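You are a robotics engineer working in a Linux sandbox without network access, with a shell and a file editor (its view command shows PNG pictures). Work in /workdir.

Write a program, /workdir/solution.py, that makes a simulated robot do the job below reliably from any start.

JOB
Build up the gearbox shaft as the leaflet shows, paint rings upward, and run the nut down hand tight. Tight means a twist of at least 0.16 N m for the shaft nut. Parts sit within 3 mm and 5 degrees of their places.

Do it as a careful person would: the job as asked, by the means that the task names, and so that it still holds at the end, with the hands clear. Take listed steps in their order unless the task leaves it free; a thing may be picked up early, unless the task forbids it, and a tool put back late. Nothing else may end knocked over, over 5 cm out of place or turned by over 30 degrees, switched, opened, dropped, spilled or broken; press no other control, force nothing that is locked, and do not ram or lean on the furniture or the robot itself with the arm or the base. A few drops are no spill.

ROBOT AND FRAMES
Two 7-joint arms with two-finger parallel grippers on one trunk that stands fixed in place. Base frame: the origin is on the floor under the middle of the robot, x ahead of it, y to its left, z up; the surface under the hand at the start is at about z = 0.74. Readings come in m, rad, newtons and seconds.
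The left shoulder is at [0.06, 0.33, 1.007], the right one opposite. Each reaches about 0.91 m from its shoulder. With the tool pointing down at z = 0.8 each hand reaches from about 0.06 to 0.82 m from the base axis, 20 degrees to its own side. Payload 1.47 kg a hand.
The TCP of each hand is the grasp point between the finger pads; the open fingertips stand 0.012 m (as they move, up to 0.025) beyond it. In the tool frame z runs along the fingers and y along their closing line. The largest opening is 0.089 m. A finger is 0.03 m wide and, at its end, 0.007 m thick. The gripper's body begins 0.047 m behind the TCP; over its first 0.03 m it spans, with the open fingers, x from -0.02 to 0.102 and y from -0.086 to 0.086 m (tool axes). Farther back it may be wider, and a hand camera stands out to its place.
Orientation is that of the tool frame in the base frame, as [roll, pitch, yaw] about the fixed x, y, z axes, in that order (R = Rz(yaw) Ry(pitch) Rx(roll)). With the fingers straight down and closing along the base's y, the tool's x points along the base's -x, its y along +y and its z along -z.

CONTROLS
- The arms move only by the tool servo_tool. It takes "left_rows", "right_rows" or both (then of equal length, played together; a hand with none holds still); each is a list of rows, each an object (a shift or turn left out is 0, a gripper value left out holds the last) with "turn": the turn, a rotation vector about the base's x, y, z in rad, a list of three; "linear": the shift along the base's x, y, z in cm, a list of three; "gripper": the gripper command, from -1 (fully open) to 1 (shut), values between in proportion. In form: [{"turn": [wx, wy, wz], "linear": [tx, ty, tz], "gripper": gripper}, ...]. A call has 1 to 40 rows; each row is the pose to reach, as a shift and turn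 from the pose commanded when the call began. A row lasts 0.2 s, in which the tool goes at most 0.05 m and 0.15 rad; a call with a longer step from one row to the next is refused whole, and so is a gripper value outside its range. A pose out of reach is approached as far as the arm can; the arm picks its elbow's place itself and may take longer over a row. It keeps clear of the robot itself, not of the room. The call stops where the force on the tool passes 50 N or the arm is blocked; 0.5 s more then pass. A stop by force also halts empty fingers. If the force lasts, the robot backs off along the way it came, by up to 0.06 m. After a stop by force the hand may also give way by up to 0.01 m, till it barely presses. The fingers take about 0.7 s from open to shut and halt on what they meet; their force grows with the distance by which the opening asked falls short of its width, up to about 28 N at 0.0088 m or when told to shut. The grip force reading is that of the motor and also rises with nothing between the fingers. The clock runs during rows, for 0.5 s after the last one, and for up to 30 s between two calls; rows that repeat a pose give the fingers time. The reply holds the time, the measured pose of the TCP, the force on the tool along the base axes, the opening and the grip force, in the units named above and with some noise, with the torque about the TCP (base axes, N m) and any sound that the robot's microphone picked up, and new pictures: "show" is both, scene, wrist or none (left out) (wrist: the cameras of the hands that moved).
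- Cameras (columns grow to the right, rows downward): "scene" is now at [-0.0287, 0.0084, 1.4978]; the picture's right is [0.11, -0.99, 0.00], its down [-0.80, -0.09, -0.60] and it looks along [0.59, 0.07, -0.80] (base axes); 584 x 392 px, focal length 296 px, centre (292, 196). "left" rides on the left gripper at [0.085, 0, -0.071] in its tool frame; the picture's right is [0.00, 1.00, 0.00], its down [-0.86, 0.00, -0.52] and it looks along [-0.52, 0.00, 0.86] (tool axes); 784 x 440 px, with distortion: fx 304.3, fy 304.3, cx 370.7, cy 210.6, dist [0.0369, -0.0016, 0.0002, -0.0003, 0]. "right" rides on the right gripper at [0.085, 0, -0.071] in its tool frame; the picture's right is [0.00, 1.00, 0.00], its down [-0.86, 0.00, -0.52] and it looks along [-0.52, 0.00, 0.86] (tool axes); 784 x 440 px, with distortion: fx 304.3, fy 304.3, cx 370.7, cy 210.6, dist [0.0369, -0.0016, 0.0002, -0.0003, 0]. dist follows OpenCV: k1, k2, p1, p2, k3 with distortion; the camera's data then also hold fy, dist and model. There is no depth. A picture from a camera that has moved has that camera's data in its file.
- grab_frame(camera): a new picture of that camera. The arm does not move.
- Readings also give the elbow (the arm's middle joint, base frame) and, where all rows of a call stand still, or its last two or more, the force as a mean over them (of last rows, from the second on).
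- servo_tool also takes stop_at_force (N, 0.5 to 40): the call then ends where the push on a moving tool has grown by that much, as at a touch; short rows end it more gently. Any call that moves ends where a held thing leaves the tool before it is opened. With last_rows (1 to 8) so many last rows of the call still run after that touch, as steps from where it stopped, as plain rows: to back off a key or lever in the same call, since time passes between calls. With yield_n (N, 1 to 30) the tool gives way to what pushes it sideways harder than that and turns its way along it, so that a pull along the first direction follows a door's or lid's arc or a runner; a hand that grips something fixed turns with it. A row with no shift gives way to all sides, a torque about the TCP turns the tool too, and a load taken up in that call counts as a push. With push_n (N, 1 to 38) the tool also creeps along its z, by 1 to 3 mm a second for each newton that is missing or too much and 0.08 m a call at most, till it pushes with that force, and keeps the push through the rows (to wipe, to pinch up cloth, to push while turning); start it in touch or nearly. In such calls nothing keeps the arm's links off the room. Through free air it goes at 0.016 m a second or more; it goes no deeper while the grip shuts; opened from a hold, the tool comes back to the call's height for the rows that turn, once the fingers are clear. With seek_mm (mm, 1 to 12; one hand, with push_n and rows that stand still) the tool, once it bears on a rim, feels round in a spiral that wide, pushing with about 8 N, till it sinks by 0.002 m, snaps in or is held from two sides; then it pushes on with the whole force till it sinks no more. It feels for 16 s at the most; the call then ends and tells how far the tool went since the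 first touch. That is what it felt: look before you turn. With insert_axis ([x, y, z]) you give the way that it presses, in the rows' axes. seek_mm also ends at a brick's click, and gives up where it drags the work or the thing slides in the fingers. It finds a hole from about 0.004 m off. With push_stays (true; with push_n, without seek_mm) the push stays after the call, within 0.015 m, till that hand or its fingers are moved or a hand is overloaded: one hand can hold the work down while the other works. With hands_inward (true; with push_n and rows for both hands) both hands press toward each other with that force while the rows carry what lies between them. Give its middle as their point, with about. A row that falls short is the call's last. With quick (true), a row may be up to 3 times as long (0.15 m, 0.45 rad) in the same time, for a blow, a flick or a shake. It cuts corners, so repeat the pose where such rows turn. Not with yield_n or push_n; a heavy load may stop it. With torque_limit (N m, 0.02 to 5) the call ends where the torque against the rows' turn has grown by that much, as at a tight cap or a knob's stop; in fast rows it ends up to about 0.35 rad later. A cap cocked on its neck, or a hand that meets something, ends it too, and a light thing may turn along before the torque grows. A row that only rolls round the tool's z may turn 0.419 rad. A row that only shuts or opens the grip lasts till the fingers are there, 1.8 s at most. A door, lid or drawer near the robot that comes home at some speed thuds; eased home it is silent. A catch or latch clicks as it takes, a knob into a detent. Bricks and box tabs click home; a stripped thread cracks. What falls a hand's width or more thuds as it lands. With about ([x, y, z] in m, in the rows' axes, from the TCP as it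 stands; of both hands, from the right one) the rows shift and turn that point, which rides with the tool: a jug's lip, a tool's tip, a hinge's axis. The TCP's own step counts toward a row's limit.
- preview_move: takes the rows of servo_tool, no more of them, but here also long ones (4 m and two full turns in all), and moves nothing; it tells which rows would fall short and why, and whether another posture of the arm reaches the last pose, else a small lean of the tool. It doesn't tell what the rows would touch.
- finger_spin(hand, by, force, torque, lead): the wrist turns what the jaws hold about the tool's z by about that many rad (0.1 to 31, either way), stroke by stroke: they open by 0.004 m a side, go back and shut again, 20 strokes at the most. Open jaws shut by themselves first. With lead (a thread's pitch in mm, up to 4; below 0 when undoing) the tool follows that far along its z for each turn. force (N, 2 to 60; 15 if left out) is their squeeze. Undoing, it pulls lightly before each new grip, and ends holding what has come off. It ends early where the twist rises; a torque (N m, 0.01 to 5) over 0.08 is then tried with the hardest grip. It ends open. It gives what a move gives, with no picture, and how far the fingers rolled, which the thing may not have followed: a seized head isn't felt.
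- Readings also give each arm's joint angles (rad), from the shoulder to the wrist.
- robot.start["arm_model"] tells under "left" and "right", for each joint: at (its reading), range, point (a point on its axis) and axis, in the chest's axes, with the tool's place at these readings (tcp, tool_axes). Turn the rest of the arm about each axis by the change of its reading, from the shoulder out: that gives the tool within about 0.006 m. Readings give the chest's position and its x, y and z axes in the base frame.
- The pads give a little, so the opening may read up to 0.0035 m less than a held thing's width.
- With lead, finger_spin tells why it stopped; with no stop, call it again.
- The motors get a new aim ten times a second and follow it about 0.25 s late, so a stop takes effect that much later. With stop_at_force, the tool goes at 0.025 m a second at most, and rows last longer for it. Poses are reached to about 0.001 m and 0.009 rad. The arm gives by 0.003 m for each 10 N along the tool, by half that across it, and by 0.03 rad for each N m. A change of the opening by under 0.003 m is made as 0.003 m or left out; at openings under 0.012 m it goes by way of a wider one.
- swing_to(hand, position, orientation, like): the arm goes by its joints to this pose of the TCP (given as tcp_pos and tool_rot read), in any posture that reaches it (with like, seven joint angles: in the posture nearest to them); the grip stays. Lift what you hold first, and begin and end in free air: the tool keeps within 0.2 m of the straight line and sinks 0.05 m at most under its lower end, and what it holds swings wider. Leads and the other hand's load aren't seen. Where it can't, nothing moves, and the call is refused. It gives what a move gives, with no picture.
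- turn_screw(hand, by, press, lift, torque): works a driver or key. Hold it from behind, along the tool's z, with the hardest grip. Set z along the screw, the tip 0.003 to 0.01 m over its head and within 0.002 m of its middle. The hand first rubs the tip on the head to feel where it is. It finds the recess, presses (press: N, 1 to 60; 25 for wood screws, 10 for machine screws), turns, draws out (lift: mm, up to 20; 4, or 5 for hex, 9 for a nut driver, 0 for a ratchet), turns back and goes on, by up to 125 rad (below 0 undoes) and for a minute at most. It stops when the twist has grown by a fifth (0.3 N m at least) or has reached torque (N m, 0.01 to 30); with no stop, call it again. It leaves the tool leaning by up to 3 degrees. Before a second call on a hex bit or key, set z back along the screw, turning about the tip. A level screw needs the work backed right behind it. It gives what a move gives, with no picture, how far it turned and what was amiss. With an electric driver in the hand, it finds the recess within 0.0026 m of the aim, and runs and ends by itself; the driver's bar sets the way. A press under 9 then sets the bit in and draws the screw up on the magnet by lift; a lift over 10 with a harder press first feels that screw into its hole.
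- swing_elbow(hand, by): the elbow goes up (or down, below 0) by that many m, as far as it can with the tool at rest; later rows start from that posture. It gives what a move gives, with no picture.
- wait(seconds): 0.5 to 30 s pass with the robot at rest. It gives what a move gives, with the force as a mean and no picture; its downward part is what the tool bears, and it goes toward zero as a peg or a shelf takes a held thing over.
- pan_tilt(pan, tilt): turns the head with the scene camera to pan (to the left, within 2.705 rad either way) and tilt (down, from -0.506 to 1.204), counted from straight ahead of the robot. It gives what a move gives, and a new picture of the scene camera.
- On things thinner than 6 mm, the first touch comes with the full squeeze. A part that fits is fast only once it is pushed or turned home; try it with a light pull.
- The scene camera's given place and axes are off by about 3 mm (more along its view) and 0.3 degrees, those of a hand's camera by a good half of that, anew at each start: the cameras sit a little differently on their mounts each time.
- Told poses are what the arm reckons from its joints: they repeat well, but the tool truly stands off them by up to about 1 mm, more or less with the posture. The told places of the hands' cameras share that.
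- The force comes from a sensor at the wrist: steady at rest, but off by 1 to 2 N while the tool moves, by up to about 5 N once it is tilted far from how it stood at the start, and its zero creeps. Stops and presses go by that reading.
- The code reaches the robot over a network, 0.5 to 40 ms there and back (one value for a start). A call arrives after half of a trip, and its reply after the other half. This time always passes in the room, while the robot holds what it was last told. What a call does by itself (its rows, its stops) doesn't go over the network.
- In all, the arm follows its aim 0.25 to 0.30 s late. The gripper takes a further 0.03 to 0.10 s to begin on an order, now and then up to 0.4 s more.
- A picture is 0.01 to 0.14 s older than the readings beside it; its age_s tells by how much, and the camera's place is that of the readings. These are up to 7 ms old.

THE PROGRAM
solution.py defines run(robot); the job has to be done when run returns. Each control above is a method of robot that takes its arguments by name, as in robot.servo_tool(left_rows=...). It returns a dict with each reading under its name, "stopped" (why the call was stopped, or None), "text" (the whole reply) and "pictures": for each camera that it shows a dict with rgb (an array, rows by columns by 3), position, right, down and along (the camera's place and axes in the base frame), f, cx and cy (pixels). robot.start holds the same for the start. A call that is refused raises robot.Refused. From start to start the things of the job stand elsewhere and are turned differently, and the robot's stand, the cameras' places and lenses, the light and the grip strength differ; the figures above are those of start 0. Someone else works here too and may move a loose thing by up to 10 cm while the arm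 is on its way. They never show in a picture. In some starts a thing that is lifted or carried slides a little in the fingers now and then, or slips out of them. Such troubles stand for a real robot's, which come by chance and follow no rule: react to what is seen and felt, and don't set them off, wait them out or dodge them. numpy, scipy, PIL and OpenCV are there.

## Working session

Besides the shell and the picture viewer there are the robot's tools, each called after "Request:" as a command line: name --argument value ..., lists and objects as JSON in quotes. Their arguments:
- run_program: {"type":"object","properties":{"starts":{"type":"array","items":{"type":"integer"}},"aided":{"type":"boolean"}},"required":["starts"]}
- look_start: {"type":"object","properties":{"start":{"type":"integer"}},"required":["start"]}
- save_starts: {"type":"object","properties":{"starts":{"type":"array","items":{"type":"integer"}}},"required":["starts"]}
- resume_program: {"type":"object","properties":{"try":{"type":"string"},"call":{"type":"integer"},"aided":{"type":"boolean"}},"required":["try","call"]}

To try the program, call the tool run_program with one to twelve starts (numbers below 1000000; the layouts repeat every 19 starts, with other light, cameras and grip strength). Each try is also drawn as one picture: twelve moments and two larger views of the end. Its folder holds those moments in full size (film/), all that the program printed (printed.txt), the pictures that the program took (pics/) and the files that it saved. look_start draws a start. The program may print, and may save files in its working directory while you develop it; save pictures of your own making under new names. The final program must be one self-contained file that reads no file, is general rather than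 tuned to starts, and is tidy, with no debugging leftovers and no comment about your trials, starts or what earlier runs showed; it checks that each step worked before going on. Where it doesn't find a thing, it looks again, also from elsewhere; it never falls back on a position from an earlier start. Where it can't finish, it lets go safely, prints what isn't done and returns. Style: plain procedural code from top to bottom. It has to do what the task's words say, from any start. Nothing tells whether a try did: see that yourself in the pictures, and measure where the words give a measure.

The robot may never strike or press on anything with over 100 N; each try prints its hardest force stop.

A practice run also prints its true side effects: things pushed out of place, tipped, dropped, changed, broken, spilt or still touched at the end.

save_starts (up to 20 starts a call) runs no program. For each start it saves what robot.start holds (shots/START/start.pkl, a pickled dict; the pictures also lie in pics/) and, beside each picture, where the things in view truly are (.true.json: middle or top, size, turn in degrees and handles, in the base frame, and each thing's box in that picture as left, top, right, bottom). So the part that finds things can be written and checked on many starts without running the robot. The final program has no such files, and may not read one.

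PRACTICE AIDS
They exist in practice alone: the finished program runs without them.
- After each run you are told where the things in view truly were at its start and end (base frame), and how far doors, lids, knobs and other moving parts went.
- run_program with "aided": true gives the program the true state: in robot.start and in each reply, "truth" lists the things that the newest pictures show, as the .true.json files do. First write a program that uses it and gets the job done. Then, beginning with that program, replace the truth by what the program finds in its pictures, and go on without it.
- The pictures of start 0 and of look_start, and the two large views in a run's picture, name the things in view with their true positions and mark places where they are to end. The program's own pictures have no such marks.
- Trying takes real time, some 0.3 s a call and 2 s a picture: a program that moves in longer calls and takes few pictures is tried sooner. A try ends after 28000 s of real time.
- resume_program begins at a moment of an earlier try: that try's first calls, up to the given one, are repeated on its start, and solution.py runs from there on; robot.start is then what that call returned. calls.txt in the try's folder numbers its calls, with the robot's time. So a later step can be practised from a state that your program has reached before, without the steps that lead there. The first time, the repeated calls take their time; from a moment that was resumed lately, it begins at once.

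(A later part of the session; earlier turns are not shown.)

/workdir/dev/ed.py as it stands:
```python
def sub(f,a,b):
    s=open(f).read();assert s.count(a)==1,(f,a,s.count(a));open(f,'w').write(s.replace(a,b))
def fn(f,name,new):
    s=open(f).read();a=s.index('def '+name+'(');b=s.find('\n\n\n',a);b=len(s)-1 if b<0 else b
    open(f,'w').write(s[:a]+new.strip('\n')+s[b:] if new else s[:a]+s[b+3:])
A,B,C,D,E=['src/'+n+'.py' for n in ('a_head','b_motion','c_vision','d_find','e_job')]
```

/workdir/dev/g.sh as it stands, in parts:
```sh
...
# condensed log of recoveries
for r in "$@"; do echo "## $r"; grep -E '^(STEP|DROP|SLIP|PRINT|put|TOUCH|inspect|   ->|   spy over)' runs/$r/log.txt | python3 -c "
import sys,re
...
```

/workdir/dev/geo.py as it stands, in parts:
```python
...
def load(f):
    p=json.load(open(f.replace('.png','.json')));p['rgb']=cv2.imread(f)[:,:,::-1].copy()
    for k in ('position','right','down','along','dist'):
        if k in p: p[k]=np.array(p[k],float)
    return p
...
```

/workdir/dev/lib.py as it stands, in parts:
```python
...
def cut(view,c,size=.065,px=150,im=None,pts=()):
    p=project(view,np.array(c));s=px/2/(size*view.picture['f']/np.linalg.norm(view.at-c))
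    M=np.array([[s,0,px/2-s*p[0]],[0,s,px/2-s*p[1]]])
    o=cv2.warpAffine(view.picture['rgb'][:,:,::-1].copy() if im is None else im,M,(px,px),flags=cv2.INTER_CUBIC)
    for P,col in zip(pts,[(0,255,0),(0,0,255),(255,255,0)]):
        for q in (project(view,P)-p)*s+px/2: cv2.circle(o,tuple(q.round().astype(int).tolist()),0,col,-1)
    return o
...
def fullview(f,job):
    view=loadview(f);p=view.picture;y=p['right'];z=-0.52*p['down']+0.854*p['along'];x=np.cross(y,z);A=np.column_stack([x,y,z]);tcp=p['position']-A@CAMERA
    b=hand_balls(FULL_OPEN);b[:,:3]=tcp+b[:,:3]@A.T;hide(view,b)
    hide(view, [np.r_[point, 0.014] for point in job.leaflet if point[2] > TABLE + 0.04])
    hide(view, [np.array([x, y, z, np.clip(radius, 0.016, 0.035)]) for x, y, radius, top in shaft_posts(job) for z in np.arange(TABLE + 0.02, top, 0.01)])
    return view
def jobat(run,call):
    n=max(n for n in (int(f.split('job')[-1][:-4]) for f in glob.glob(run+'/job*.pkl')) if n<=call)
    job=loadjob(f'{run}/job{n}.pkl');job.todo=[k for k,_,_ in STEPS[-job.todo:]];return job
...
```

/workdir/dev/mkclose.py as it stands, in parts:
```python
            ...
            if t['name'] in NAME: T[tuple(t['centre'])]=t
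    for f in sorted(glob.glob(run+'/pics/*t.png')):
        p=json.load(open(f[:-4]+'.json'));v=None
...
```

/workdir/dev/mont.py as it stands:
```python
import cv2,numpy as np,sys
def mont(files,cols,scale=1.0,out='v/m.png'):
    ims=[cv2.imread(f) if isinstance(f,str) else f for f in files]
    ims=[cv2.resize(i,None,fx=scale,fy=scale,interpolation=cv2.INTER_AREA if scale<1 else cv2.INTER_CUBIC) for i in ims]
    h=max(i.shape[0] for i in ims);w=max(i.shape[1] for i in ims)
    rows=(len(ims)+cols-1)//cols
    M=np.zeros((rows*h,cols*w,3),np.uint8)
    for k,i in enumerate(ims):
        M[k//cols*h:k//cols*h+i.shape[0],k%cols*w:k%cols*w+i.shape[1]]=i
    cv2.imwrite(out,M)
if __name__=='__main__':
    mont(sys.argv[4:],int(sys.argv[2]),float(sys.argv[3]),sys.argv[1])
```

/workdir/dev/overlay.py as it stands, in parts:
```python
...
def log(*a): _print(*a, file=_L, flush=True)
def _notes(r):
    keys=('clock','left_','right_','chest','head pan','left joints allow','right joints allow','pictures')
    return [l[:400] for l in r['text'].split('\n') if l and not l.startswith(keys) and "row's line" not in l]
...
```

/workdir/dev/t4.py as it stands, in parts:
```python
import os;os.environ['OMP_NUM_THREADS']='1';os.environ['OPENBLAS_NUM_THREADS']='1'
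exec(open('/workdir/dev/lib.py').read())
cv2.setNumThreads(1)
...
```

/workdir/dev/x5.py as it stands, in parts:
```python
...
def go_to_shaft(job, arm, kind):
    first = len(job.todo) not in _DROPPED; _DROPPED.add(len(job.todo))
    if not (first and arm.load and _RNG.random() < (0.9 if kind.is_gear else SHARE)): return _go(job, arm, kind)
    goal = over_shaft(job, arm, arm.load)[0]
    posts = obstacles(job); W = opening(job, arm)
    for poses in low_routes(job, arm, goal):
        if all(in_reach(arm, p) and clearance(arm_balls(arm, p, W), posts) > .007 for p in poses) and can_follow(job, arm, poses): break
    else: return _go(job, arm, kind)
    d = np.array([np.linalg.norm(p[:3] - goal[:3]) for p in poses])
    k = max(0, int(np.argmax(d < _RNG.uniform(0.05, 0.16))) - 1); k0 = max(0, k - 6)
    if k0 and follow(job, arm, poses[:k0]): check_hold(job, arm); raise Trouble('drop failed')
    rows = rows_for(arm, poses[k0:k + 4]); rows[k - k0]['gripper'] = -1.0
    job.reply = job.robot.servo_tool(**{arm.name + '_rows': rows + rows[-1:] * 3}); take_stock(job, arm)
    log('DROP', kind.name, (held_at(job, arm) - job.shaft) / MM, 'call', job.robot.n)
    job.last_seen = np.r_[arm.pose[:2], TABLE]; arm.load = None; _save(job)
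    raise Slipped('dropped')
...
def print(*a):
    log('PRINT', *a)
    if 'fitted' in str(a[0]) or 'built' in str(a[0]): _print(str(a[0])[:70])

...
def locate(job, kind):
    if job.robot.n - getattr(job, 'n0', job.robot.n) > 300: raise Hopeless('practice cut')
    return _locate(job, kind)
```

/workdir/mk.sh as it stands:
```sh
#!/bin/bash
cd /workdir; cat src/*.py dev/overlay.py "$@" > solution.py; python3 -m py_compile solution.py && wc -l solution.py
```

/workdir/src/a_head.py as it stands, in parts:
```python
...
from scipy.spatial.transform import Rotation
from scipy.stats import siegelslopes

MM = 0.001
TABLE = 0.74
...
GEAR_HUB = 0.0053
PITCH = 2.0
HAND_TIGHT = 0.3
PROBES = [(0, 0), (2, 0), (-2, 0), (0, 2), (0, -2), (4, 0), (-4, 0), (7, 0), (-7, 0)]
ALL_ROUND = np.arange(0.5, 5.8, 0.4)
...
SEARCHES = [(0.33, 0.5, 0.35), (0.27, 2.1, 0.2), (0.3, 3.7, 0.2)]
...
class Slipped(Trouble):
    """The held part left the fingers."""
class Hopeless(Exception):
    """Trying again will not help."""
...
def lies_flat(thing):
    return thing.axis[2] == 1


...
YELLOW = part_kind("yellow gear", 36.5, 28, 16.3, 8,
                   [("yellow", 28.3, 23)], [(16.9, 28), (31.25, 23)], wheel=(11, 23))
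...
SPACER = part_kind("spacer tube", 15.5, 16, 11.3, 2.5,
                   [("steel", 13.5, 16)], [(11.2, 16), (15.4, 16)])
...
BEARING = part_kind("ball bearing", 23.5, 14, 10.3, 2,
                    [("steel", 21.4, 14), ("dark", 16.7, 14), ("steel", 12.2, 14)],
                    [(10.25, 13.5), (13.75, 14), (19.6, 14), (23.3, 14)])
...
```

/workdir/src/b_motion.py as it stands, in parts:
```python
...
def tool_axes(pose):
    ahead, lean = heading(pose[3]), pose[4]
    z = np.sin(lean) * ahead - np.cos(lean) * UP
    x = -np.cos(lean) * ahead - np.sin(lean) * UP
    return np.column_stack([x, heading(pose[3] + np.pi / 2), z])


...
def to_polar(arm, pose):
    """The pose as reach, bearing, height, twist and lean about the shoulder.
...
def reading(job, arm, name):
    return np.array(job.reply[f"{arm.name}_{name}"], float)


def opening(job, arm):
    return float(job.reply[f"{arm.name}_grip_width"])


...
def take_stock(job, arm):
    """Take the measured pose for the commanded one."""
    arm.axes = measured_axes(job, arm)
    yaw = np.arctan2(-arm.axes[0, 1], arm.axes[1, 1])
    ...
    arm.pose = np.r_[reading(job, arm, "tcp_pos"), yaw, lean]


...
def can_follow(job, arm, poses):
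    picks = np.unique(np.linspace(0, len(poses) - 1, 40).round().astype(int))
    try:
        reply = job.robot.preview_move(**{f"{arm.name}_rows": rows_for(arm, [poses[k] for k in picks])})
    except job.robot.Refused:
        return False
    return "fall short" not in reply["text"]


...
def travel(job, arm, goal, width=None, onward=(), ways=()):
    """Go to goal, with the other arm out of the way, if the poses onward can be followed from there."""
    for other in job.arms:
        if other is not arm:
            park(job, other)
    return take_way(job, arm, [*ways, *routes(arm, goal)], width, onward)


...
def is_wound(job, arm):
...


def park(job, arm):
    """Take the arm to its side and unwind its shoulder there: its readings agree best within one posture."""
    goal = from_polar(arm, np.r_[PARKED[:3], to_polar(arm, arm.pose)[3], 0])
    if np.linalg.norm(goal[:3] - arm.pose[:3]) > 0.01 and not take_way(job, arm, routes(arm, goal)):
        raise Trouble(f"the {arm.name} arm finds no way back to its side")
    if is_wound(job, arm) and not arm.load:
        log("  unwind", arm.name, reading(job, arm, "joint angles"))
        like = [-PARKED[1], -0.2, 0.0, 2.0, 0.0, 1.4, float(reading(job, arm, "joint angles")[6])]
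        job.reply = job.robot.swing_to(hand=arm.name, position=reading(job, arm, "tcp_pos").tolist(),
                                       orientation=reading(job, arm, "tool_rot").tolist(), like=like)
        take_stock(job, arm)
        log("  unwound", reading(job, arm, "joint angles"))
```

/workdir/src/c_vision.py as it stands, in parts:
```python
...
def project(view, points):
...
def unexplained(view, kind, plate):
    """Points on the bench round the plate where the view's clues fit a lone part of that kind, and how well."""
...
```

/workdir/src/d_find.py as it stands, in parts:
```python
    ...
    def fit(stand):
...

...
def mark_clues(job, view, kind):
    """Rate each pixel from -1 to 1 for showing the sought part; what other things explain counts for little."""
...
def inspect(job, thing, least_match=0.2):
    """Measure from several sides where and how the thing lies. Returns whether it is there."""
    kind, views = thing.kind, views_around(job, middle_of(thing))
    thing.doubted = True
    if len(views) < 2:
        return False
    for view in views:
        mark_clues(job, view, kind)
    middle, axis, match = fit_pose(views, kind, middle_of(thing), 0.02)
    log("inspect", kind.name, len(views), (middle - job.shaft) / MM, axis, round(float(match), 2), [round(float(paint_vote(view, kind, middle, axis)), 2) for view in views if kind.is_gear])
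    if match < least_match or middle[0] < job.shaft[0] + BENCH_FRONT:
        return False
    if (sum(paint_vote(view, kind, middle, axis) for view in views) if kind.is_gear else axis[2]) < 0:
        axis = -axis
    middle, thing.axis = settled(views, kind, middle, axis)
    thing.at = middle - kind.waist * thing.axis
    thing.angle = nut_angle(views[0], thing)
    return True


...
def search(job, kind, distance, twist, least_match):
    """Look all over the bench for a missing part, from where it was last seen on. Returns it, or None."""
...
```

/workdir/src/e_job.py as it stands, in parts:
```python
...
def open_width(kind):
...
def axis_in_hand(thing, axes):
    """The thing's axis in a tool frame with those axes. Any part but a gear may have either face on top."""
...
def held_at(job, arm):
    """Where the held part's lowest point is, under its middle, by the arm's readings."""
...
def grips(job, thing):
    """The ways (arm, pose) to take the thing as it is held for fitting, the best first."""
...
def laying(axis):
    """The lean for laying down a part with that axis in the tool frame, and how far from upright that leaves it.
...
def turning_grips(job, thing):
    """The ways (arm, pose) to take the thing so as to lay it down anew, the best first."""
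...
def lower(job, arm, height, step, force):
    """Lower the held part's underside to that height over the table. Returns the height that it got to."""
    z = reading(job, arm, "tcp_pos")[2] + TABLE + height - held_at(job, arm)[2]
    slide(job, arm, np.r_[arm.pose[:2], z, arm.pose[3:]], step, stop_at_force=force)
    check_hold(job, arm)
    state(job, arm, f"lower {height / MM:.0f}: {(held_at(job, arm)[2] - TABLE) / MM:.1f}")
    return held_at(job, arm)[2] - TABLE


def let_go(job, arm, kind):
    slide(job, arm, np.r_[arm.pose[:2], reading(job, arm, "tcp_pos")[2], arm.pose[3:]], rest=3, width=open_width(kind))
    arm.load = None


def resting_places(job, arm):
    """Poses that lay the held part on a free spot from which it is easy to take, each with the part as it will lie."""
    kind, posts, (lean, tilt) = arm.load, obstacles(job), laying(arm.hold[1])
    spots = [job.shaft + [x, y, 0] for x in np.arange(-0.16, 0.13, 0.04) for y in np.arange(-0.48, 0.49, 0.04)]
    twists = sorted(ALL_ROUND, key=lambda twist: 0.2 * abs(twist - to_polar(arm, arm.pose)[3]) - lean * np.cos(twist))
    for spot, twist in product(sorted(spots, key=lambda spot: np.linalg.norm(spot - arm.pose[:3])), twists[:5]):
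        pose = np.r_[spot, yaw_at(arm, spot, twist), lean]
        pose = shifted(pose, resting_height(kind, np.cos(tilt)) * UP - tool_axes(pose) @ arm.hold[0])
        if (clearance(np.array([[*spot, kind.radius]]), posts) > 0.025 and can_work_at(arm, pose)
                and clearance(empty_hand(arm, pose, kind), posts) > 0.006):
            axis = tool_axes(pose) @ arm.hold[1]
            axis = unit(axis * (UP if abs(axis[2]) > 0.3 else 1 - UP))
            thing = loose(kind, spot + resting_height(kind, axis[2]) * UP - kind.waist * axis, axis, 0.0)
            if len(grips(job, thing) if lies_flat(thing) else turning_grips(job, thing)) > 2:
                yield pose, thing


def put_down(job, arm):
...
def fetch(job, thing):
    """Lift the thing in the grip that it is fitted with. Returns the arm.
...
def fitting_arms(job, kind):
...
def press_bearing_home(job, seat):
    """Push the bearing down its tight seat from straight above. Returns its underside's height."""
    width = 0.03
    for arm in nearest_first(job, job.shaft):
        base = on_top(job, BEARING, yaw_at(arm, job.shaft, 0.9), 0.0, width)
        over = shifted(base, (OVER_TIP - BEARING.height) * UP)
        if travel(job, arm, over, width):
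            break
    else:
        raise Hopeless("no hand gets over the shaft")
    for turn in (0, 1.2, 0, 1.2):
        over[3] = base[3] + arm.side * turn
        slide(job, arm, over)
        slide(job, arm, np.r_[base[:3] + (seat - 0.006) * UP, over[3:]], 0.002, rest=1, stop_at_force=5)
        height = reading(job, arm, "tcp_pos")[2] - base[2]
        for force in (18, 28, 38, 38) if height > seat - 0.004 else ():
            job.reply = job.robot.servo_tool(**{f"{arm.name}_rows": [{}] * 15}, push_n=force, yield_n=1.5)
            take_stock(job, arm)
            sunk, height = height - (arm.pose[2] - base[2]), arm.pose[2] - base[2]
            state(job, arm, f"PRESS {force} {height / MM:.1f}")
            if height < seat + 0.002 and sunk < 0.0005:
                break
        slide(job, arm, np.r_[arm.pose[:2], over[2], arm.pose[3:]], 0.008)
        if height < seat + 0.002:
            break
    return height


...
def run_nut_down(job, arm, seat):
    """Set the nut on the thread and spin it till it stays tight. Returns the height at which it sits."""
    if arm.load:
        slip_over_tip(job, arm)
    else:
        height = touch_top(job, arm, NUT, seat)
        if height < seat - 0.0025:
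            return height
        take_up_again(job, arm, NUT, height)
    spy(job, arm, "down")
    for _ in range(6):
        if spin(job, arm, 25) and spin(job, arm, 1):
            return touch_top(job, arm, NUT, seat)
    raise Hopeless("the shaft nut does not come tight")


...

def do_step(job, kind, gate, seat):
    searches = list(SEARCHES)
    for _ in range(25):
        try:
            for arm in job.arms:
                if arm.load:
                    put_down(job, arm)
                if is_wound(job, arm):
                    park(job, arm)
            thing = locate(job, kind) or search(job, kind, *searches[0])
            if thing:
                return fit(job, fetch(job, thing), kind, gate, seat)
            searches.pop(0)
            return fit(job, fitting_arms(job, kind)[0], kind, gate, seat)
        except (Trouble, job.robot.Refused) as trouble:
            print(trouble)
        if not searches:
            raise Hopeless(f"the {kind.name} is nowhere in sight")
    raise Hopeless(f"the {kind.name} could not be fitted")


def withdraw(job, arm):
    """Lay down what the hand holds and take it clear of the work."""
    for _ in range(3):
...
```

```bash
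cd /workdir && awk '/^STEP ball/,/^STEP white/' runs/033_start5/log.txt | cut -c1-170 | tail -n +8; echo; awk '/^STEP yellow/,/^STEP thrust/' runs/033_start5/log.txt | grep -E '^(hover|put|PRINT the arm)' | cut -c1-100;  awk '/^STEP yellow/,/^STEP thrust/' runs/033_start10/log.txt | grep -E '^(hover|put|PRINT the arm)' | cut -c1-100; grep -B3 -A1 'fell short' runs/033_start{10,8}/log.txt | cut -c1-170
```

```text
PRINT dropped
  unwind left [-1.29 -0.44  0.42  2.04  0.17  1.51  1.18]
  unwound [-0.76 -0.39  0.01  2.05  0.    1.49  1.36]
inspect ball bearing 3 [ 0.58 95.84 14.11] [-0.31  0.12  0.94] 0.81 []
   -> True tilt 0 true 0 err [-0.26  0.1   0.  ] call 1054
hover right [ 0.66 -0.52  0.77  1.74  0.75] [-0.11 99.97 29.73]
   gripped t 2219.6 e [-0.69  0.22  0.77] F [-0.5, 0.3, -0.3] w 0.0459 j3 0.347  
   spy over off [ 0.29 -0.2   0.2 ] tilt 0
   lower 214: 213.9 t 2230.8 e [-0.2   0.49 -0.1 ] F [-0.6, 0.3, -1.9] w 0.0459 j3 0.559  
  centre 0.21 play 0.06
  centre -0.19 play 0.13
  felt shaft right [0.1  0.19]
   lower 199: 203.0 t 2245.4 e [0. 0. 0.] F [-1.2, -0.5, 4.6] w 0.0459 j3 0.543  
PRINT the arm fell short
  unwind left [-0.01 -0.49 -0.56  2.04 -0.25  1.52 -2.38]
  unwound [-0.53 -0.4  -0.18  2.05 -0.07  1.49 -2.56]
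inspect ball bearing 3 [107.57 115.93  41.5 ] [ 0.52  0.69 -0.51] 0.0 []
   -> False tilt 90 none call 1129
   -> False tilt 90 none call 1152
   -> False tilt 90 none call 1152
  unwind left [-1.32 -0.44  0.43  2.04  0.18  1.51 -2.74]
  unwound [-0.72 -0.39 -0.03  2.04 -0.01  1.49 -2.55]
   PRESS 201.4 t 2485.6 e [ 0.86 -0.72  0.  ] F [1.2, 1.1, -1.1] w 0.0241 j3 0.541 STOP 
   PRESS 199.0 t 2489.9 e [ 1.16 -0.62  0.  ] F [1.8, 1.5, -0.2] w 0.0241 j3 0.531 STOP 
   gripped t 2496.5 e [ 0.46 -0.25  0.1 ] F [1.3, 0.8, -1.5] w 0.0456 j3 0.52  
   lower 214: 212.2 t 2497.8 e [ 0.56  0.35 -1.83] F [1.2, 1.0, -3.3] w 0.0456 j3 0.534  
  centre -0.63 play -0.9
  centre -0.14 play -0.07
  felt shaft left [-1.54 -0.05]
   lower 199: 205.3 t 2510.4 e [0. 0. 0.] F [1.8, 1.8, 5.2] w 0.0456 j3 0.517  
   PRESS 18 188.4 t 2534.8 e [0. 0. 0.] F [-1.6, 0.8, 13.3] w 0.0303 j3 0.59  
   PRESS 28 176.0 t 2538.4 e [0. 0. 0.] F [-0.4, 0.3, 28.0] w 0.0272 j3 0.586  
   PRESS 38 175.9 t 2542.0 e [0. 0. 0.] F [0.5, 0.9, 37.4] w 0.0279 j3 0.586  
STEP white gear 190.0 t 2545.7 real 2183 call 1212

hover right [ 0.67 -0.16  0.77  4.7   0.75] [  83.27 -123.01   31.85]
hover left [ 0.76 -0.45  0.77  5.2   0.45] [106.65  97.01  28.38]
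put [ 0.65 -0.36  0.78  3.3  -0.88] [ 24.07 205.93  36.5 ] [ 0.94 -0.35  0.  ]
PRINT the arm fell short
hover left [ 0.66 -0.29  0.78  3.07 -0.  ] [ 56.04 239.06  43.88]
put [ 0.64 -0.3   0.78  2.9  -0.05] [ 25.43 248.76  36.5 ] [ 0.86 -0.52  0.  ]
hover left [ 0.64 -0.3   0.79  2.9  -0.  ] [ 41.78 240.31  45.16]
put [ 0.64 -0.3   0.78  2.9  -0.03] [ 25.43 248.76  36.5 ] [ 0.86 -0.52  0.  ]
hover left [ 0.64 -0.31  0.79  2.91 -0.  ] [ 36.95 231.72  45.09]
put [ 0.64 -0.3   0.78  2.9  -0.02] [ 25.43 248.76  36.5 ] [ 0.86 -0.52  0.  ]
hover left [ 0.64 -0.3   0.79  2.89 -0.  ] [ 39.57 238.78  45.58]
put [ 0.64 -0.3   0.78  2.9  -0.03] [ 25.43 248.76  36.5 ] [ 0.86 -0.52  0.  ]
hover left [ 0.65 -0.3   0.79  2.89 -0.  ] [ 42.34 240.05  45.65]
put [ 0.64 -0.3   0.78  2.9  -0.04] [ 25.43 248.76  36.5 ] [ 0.86 -0.52  0.  ]
hover left [ 0.64 -0.3   0.78  2.91 -0.  ] [ 41.71 239.76  44.25]
put [ 0.64 -0.3   0.78  2.9  -0.02] [ 25.43 248.76  36.5 ] [ 0.86 -0.52  0.  ]
hover left [ 0.64 -0.3   0.79  2.87  0.15] [ 41.56 237.6   45.2 ]
put [ 0.64 -0.3   0.77  2.9  -0.9 ] [ 40. 240.   0.] [ 0. -0.  1.]
hover left [ 0.63 -0.3   0.77  0.65  0.75] [ 29.53 244.82  31.85]
hover right [ 0.7  -0.39  0.77  0.92  0.75] [ 120.65 -162.29   31.85]
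hover right [ 0.72 -0.56  0.76  4.87  0.75] [ 81.29 -47.91  24.85]
put [ 0.73 -0.5   0.79  3.7  -0.86] [104.05 -74.12  36.5 ] [ 0.94 -0.35  0.  ]
hover right [ 0.72 -0.49  0.79  5.58  0.15] [116.44 -90.8   48.46]
put [ 0.67 -0.47  0.79  5.7   0.  ] [  65.2  -111.63   36.5 ] [ 0.87 -0.49 -0.  ]
hover right [ 0.69 -0.48  0.78  0.97 -0.  ] [  85.6 -114.4   44.8]
put [ 0.68 -0.47  0.78  0.9   0.05] [  64.52 -112.96   36.5 ] [ 0.91 -0.41  0.  ]
hover right [ 0.68 -0.47  0.79  0.92 -0.  ] [  83.23 -118.95   45.13]
put [ 0.68 -0.47  0.78  0.9   0.03] [  64.52 -112.96   36.5 ] [ 0.91 -0.41  0.  ]
hover right [ 0.67 -0.46  0.78  4.28  0.3 ] [  77.98 -128.11   41.87]
put [ 0.67 -0.47  0.76  3.3  -0.9 ] [  80. -120.    0.] [0. 0. 1.]
hover left [ 0.7  -0.54  0.77  1.41  0.75] [  74.57 -127.16   31.85]
runs/033_start10/log.txt-PRINT the needle bearing had to be laid down anew
runs/033_start10/log.txt-  unwind left [-2.72  0.68  2.34  2.02 -0.47  1.63  3.01]
runs/033_start10/log.txt-  unwound [-0.38 -0.42 -0.28  2.05 -0.12  1.5   2.65]
runs/033_start10/log.txt:PRINT the arm fell short
runs/033_start10/log.txt-  unwind left [ 1.09 -1.26 -0.8   1.94 -0.92  2.1  -1.29]
--
runs/033_start8/log.txt-   -> False tilt 90 none call 521
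runs/033_start8/log.txt-inspect synchro hub 2 [ 76.09 -24.43  19.88] [0.2  0.07 0.98] 0.74 []
runs/033_start8/log.txt-   -> True tilt 12 true 9 err [-10.91 -10.3    9.88] call 527
runs/033_start8/log.txt:PRINT the arm fell short
runs/033_start8/log.txt-  unwind right [ 1.03 -1.21 -0.82  1.96 -0.88  2.04  0.95]
```

```bash
cd /workdir && ls runs/033_start6/film | tr '\n' ' '; python3 - <<'E'
import cv2
im=cv2.imread('runs/033_start6/film.png');print(im.shape);h=im.shape[0]
cv2.imwrite('v/m.png',cv2.resize(im[int(h*.55):],None,fx=.7,fy=.7,interpolation=cv2.INTER_AREA))
E
```

```text
00_0s.png 01_49s.png 02_106s.png 03_189s.png 04_279s.png 05_430s.png 06_588s.png 07_703s.png 08_846s.png 09_1102s.png 10_1363s.png 11_1663s.png (1000, 1280, 3)
```

View /workdir/v/m.png

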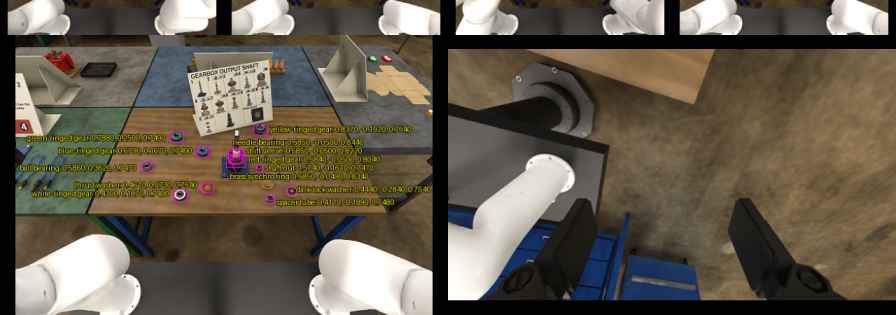

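```bash
cd /workdir && grep -c 'fell short' runs/0{2[3-8],3}*/printed.txt runs/03*/log.txt | grep -v ':0'; awk '/^STEP yellow/,0' runs/033_start6/log.txt | grep -E '^(inspect|   ->)' | cut -c1-90 | head -8; grep -B7 'fell short' runs/033_start10/log.txt | cut -c1-140 | head -4; cat > dev/t3.py <<'E'
exec(open('/workdir/dev/lib.py').read())
run='runs/033_start6';job=jobat(run,9999);c=np.array([.837,-.192,.754]);print(job.stand,job.shaft)
F=sorted(glob.glob(run+'/pics/*t.png'),key=lambda f:int(f.split('/')[-1].split('_')[0]))[-95:]
ims=[]
for f in F:
    v=fullview(f,job);p=project(v,c)
    if 20<p[0]<760 and 20<p[1]<420 and np.linalg.norm(v.at-c)<.45:
        mark_clues(job,v,YELLOW);print(round(np.linalg.norm(v.at-c),2),[(((p-c)/MM).round(),round(float(m),2)) for p,m in unexplained(v,YELLOW,job.shaft) if np.linalg.norm(p-c)<.05],end='; ')
        ims+=[cut(v,c,px=110),cut(v,c,px=110,im=cv2.cvtColor(((v.clues+1)*127).astype(np.uint8),cv2.COLOR_GRAY2BGR))]
mont(ims[:16],8)
E
python3 dev/t3.py
```

```text
runs/024_start8/printed.txt:1
runs/033_start10/log.txt:1
runs/033_start5/log.txt:2
runs/033_start8/log.txt:1
inspect yellow gear 3 [-226.75  -64.86   36.91] [-0.97 -0.13 -0.19] -0.28 [-0.07, 0.11, 0.
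   -> False tilt 90 none call 525
inspect yellow gear 3 [-257.76  -32.08   35.75] [-0.9  -0.27 -0.34] -0.27 [-0.04, 0.14, 0.
   -> False tilt 90 none call 626
inspect yellow gear 3 [-221.96 -124.51   36.43] [-0.97 -0.11 -0.24] -0.29 [-0.08, 0.11, 0.
   -> False tilt 90 none call 636
inspect yellow gear 3 [ 25.53 -15.96  36.24] [ 0.54  0.84 -0.  ] 0.05 [0.14, 0.19, 0.13]
   -> False tilt 90 none call 654
   gripped t 325.9 e [-0.82 -0.45 -0.25] F [-0.4, -0.7, 0.0] w 0.0316 j3 0.298  
put [ 0.67 -0.33  0.77  5.69  0.75] [120.  -0.   0.] [ 0. -0.  1.]
   lower 12: 11.2 t 347.9 e [-0.25  0.25 -0.82] F [-0.2, -0.1, -0.1] w 0.0316 j3 0.834  
   lower -5: 0.9 t 350.2 e [ 0.05 -0.55  0.  ] F [0.3, -0.6, 0.3] w 0.0316 j3 0.813 STOP 
[ 0.77 -0.05  0.03] [ 0.58 -0.05  0.74]
0.39 []; 0.25 []; 0.39 []; 0.4 []; 0.41 []; 0.29 []; 0.42 []; 
```

View /workdir/v/m.png

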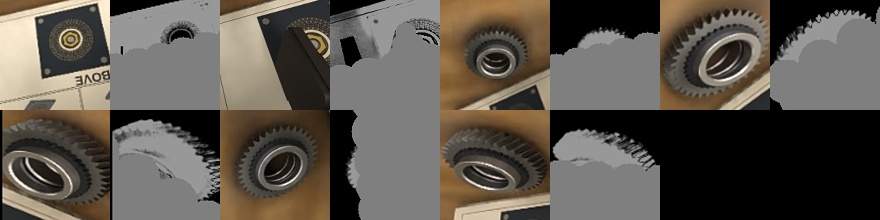

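```bash
cd /workdir && awk '$2>2243 && $2<2275' runs/033_start5/calls.txt | tr '\n' ';' | sed 's/ s / /g; s/servo_tool/S/g; s/preview_move/P/g'; echo; grep -B4 'fell short' runs/024_start8/log.txt | cut -c1-150
python3 - <<'EOF'
exec(open('dev/ed.py').read())
sub(E,'''def resting_places(''','''def is_handy(job, thing):
    """Whether there are several ways to take the thing for fitting, or else to turn it a quarter nearer to upright."""
    if lies_flat(thing):
        return len(grips(job, thing)) > 2
    tilts = [laying(axis_in_hand(thing, tool_axes(pose)))[1] for _, pose in turning_grips(job, thing)]
    return sum(tilt < np.arccos(thing.axis[2]) - 1.3 for tilt in tilts) > 2


def resting_places(''')
sub(E,"            if len(grips(job, thing) if lies_flat(thing) else turning_grips(job, thing)) > 2:\n","            if is_handy(job, thing):\n")
sub(E,"twists = sorted(ALL_ROUND, key=lambda twist: 0.2","twists = sorted(ALL_ROUND[:-1], key=lambda twist: 0.2")
sub(D,"    if match < least_match or","    if match < (0.2 if lies_flat(thing) else least_match) or")
sub(B,'''        if other is not arm:
            park(job, other)''','''        if other is not arm or (winding(job, arm) > 1.0 and not arm.load):
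            park(job, other)''')
fn(B,'is_wound','''
def winding(job, arm):
    """How far the upper arm has rolled out of its usual posture."""
    return abs(reading(job, arm, "joint angles")[2])
''')
sub(B,"    if is_wound(job, arm) and not arm.load:","    if winding(job, arm) > WOUND and not arm.load:")
sub(A,"PITCH = 2.0\n","WOUND = 0.4\nPITCH = 2.0\n")
sub(B,'''            take_stock(job, arm)
            return stopped or "the arm fell short"''','''            log("SHORT", (tcp - end[:3]) / MM, to_polar(arm, start), to_polar(arm, end), reading(job, arm, "joint angles"), _notes(job.reply)) if not stopped else 0
            take_stock(job, arm)
            return stopped or "the arm fell short"''')
fn(E,'do_step','''
def do_step(job, kind, gate, seat):
    """Fit the next part, wherever it gets to on the way."""
    searches, job.on_shaft = list(SEARCHES), False
    for _ in range(25):
        try:
            for arm in job.arms:
                if arm.load:
                    put_down(job, arm)
                if winding(job, arm) > WOUND:
                    park(job, arm)
            if not job.on_shaft:
                thing = locate(job, kind) or search(job, kind, *searches[0])
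                if thing:
                    return fit(job, fetch(job, thing), kind, gate, seat)
                searches.pop(0)
            return fit(job, fitting_arms(job, kind)[0], kind, gate, seat)
        except (Trouble, job.robot.Refused) as trouble:
            print(trouble)
        if not searches:
            raise Hopeless(f"the {kind.name} is nowhere within reach")
    raise Hopeless(f"the {kind.name} could not be fitted")
''')
fn(E,'check_hold','''
def note_release(job, arm):
    """Note that the held part has left the fingers, and where."""
    job.last_seen = np.r_[held_at(job, arm)[:2], TABLE]
    job.on_shaft, arm.load = np.linalg.norm(job.last_seen - job.shaft) < arm.load.bore, None


def check_hold(job, arm):
    kind = arm.load
    if "left the tool" in (job.reply["stopped"] or "") or opening(job, arm) < arm.span / 2:
        log("SLIP", kind.name, (held_at(job, arm) - job.shaft) / MM, job.reply["clock"], job.reply["text"][-60:].split("\\n")[-1])
        note_release(job, arm)
        raise Slipped(f"the {kind.name} slipped out of the fingers")
''')
sub(E,'''rest=3, width=open_width(kind))
    arm.load = None
''','''rest=3, width=open_width(kind))
    if arm.load:
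        note_release(job, arm)
''')
sub(E,'''/ MM:.1f}")
    arm.load = None
''','''/ MM:.1f}")
    if arm.load:
        note_release(job, arm)
''')
sub(E,'''    if height < seat - 0.0025:
        raise Trouble''','''    if height < seat - 0.0025:
        job.on_shaft = False
        raise Trouble''')
sub(E,'''        if height < seat + 0.002:
            break
        try:''','''        if height < (gate - 0.002 if kind is BEARING else seat + 0.002):
            break
        try:''')
sub(A,"from scipy.stats import siegelslopes\n","")
sub('dev/x5.py',"0.9 if kind.is_gear else SHARE","0.9 if kind.is_gear else SHARE * (kind is not SPACER)")
EOF
sed -i 's/STEP|DROP|/STEP|DROP|SHORT|/' dev/g.sh; ./mk.sh dev/x5.py; python3 dev/lint.py
```

```text
1074 2245.4 S;1075 2247.6 S;1076 2248.8 S;1077 2250.3 S;1078 2250.4 P;1079 2252.6 S;1080 2254.8 S;1081 2254.8 P;1082 2260.0 S;1083 2260.2 P;1084 2263.9 S;1085 2267.5 S;1086 2274.1 S;1087 2274.2 grab_frame;1088 2274.9 P;
   PRESS 89.1 t 516.3 e [-0.18 -0.11  0.  ] F [-0.3, -0.7, 1.6] w 0.0432 j3 -0.895 STOP 
STEP needle bearing 90.0 t 521.3 real 510 call 276
  unwind right [ 1.97  0.43 -2.82  2.05  0.14  1.49 -2.69]
  unwound [-0.55 -0.41 -0.15  2.06 -0.07  1.48 -2.49]
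PRINT the arm fell short
1628 solution.py
shadows on_leaflet {'across'}
shadows fit_leaflet {'fit'}
shadows place_leaflet {'across'}
unused globals {'_load'} long 
```

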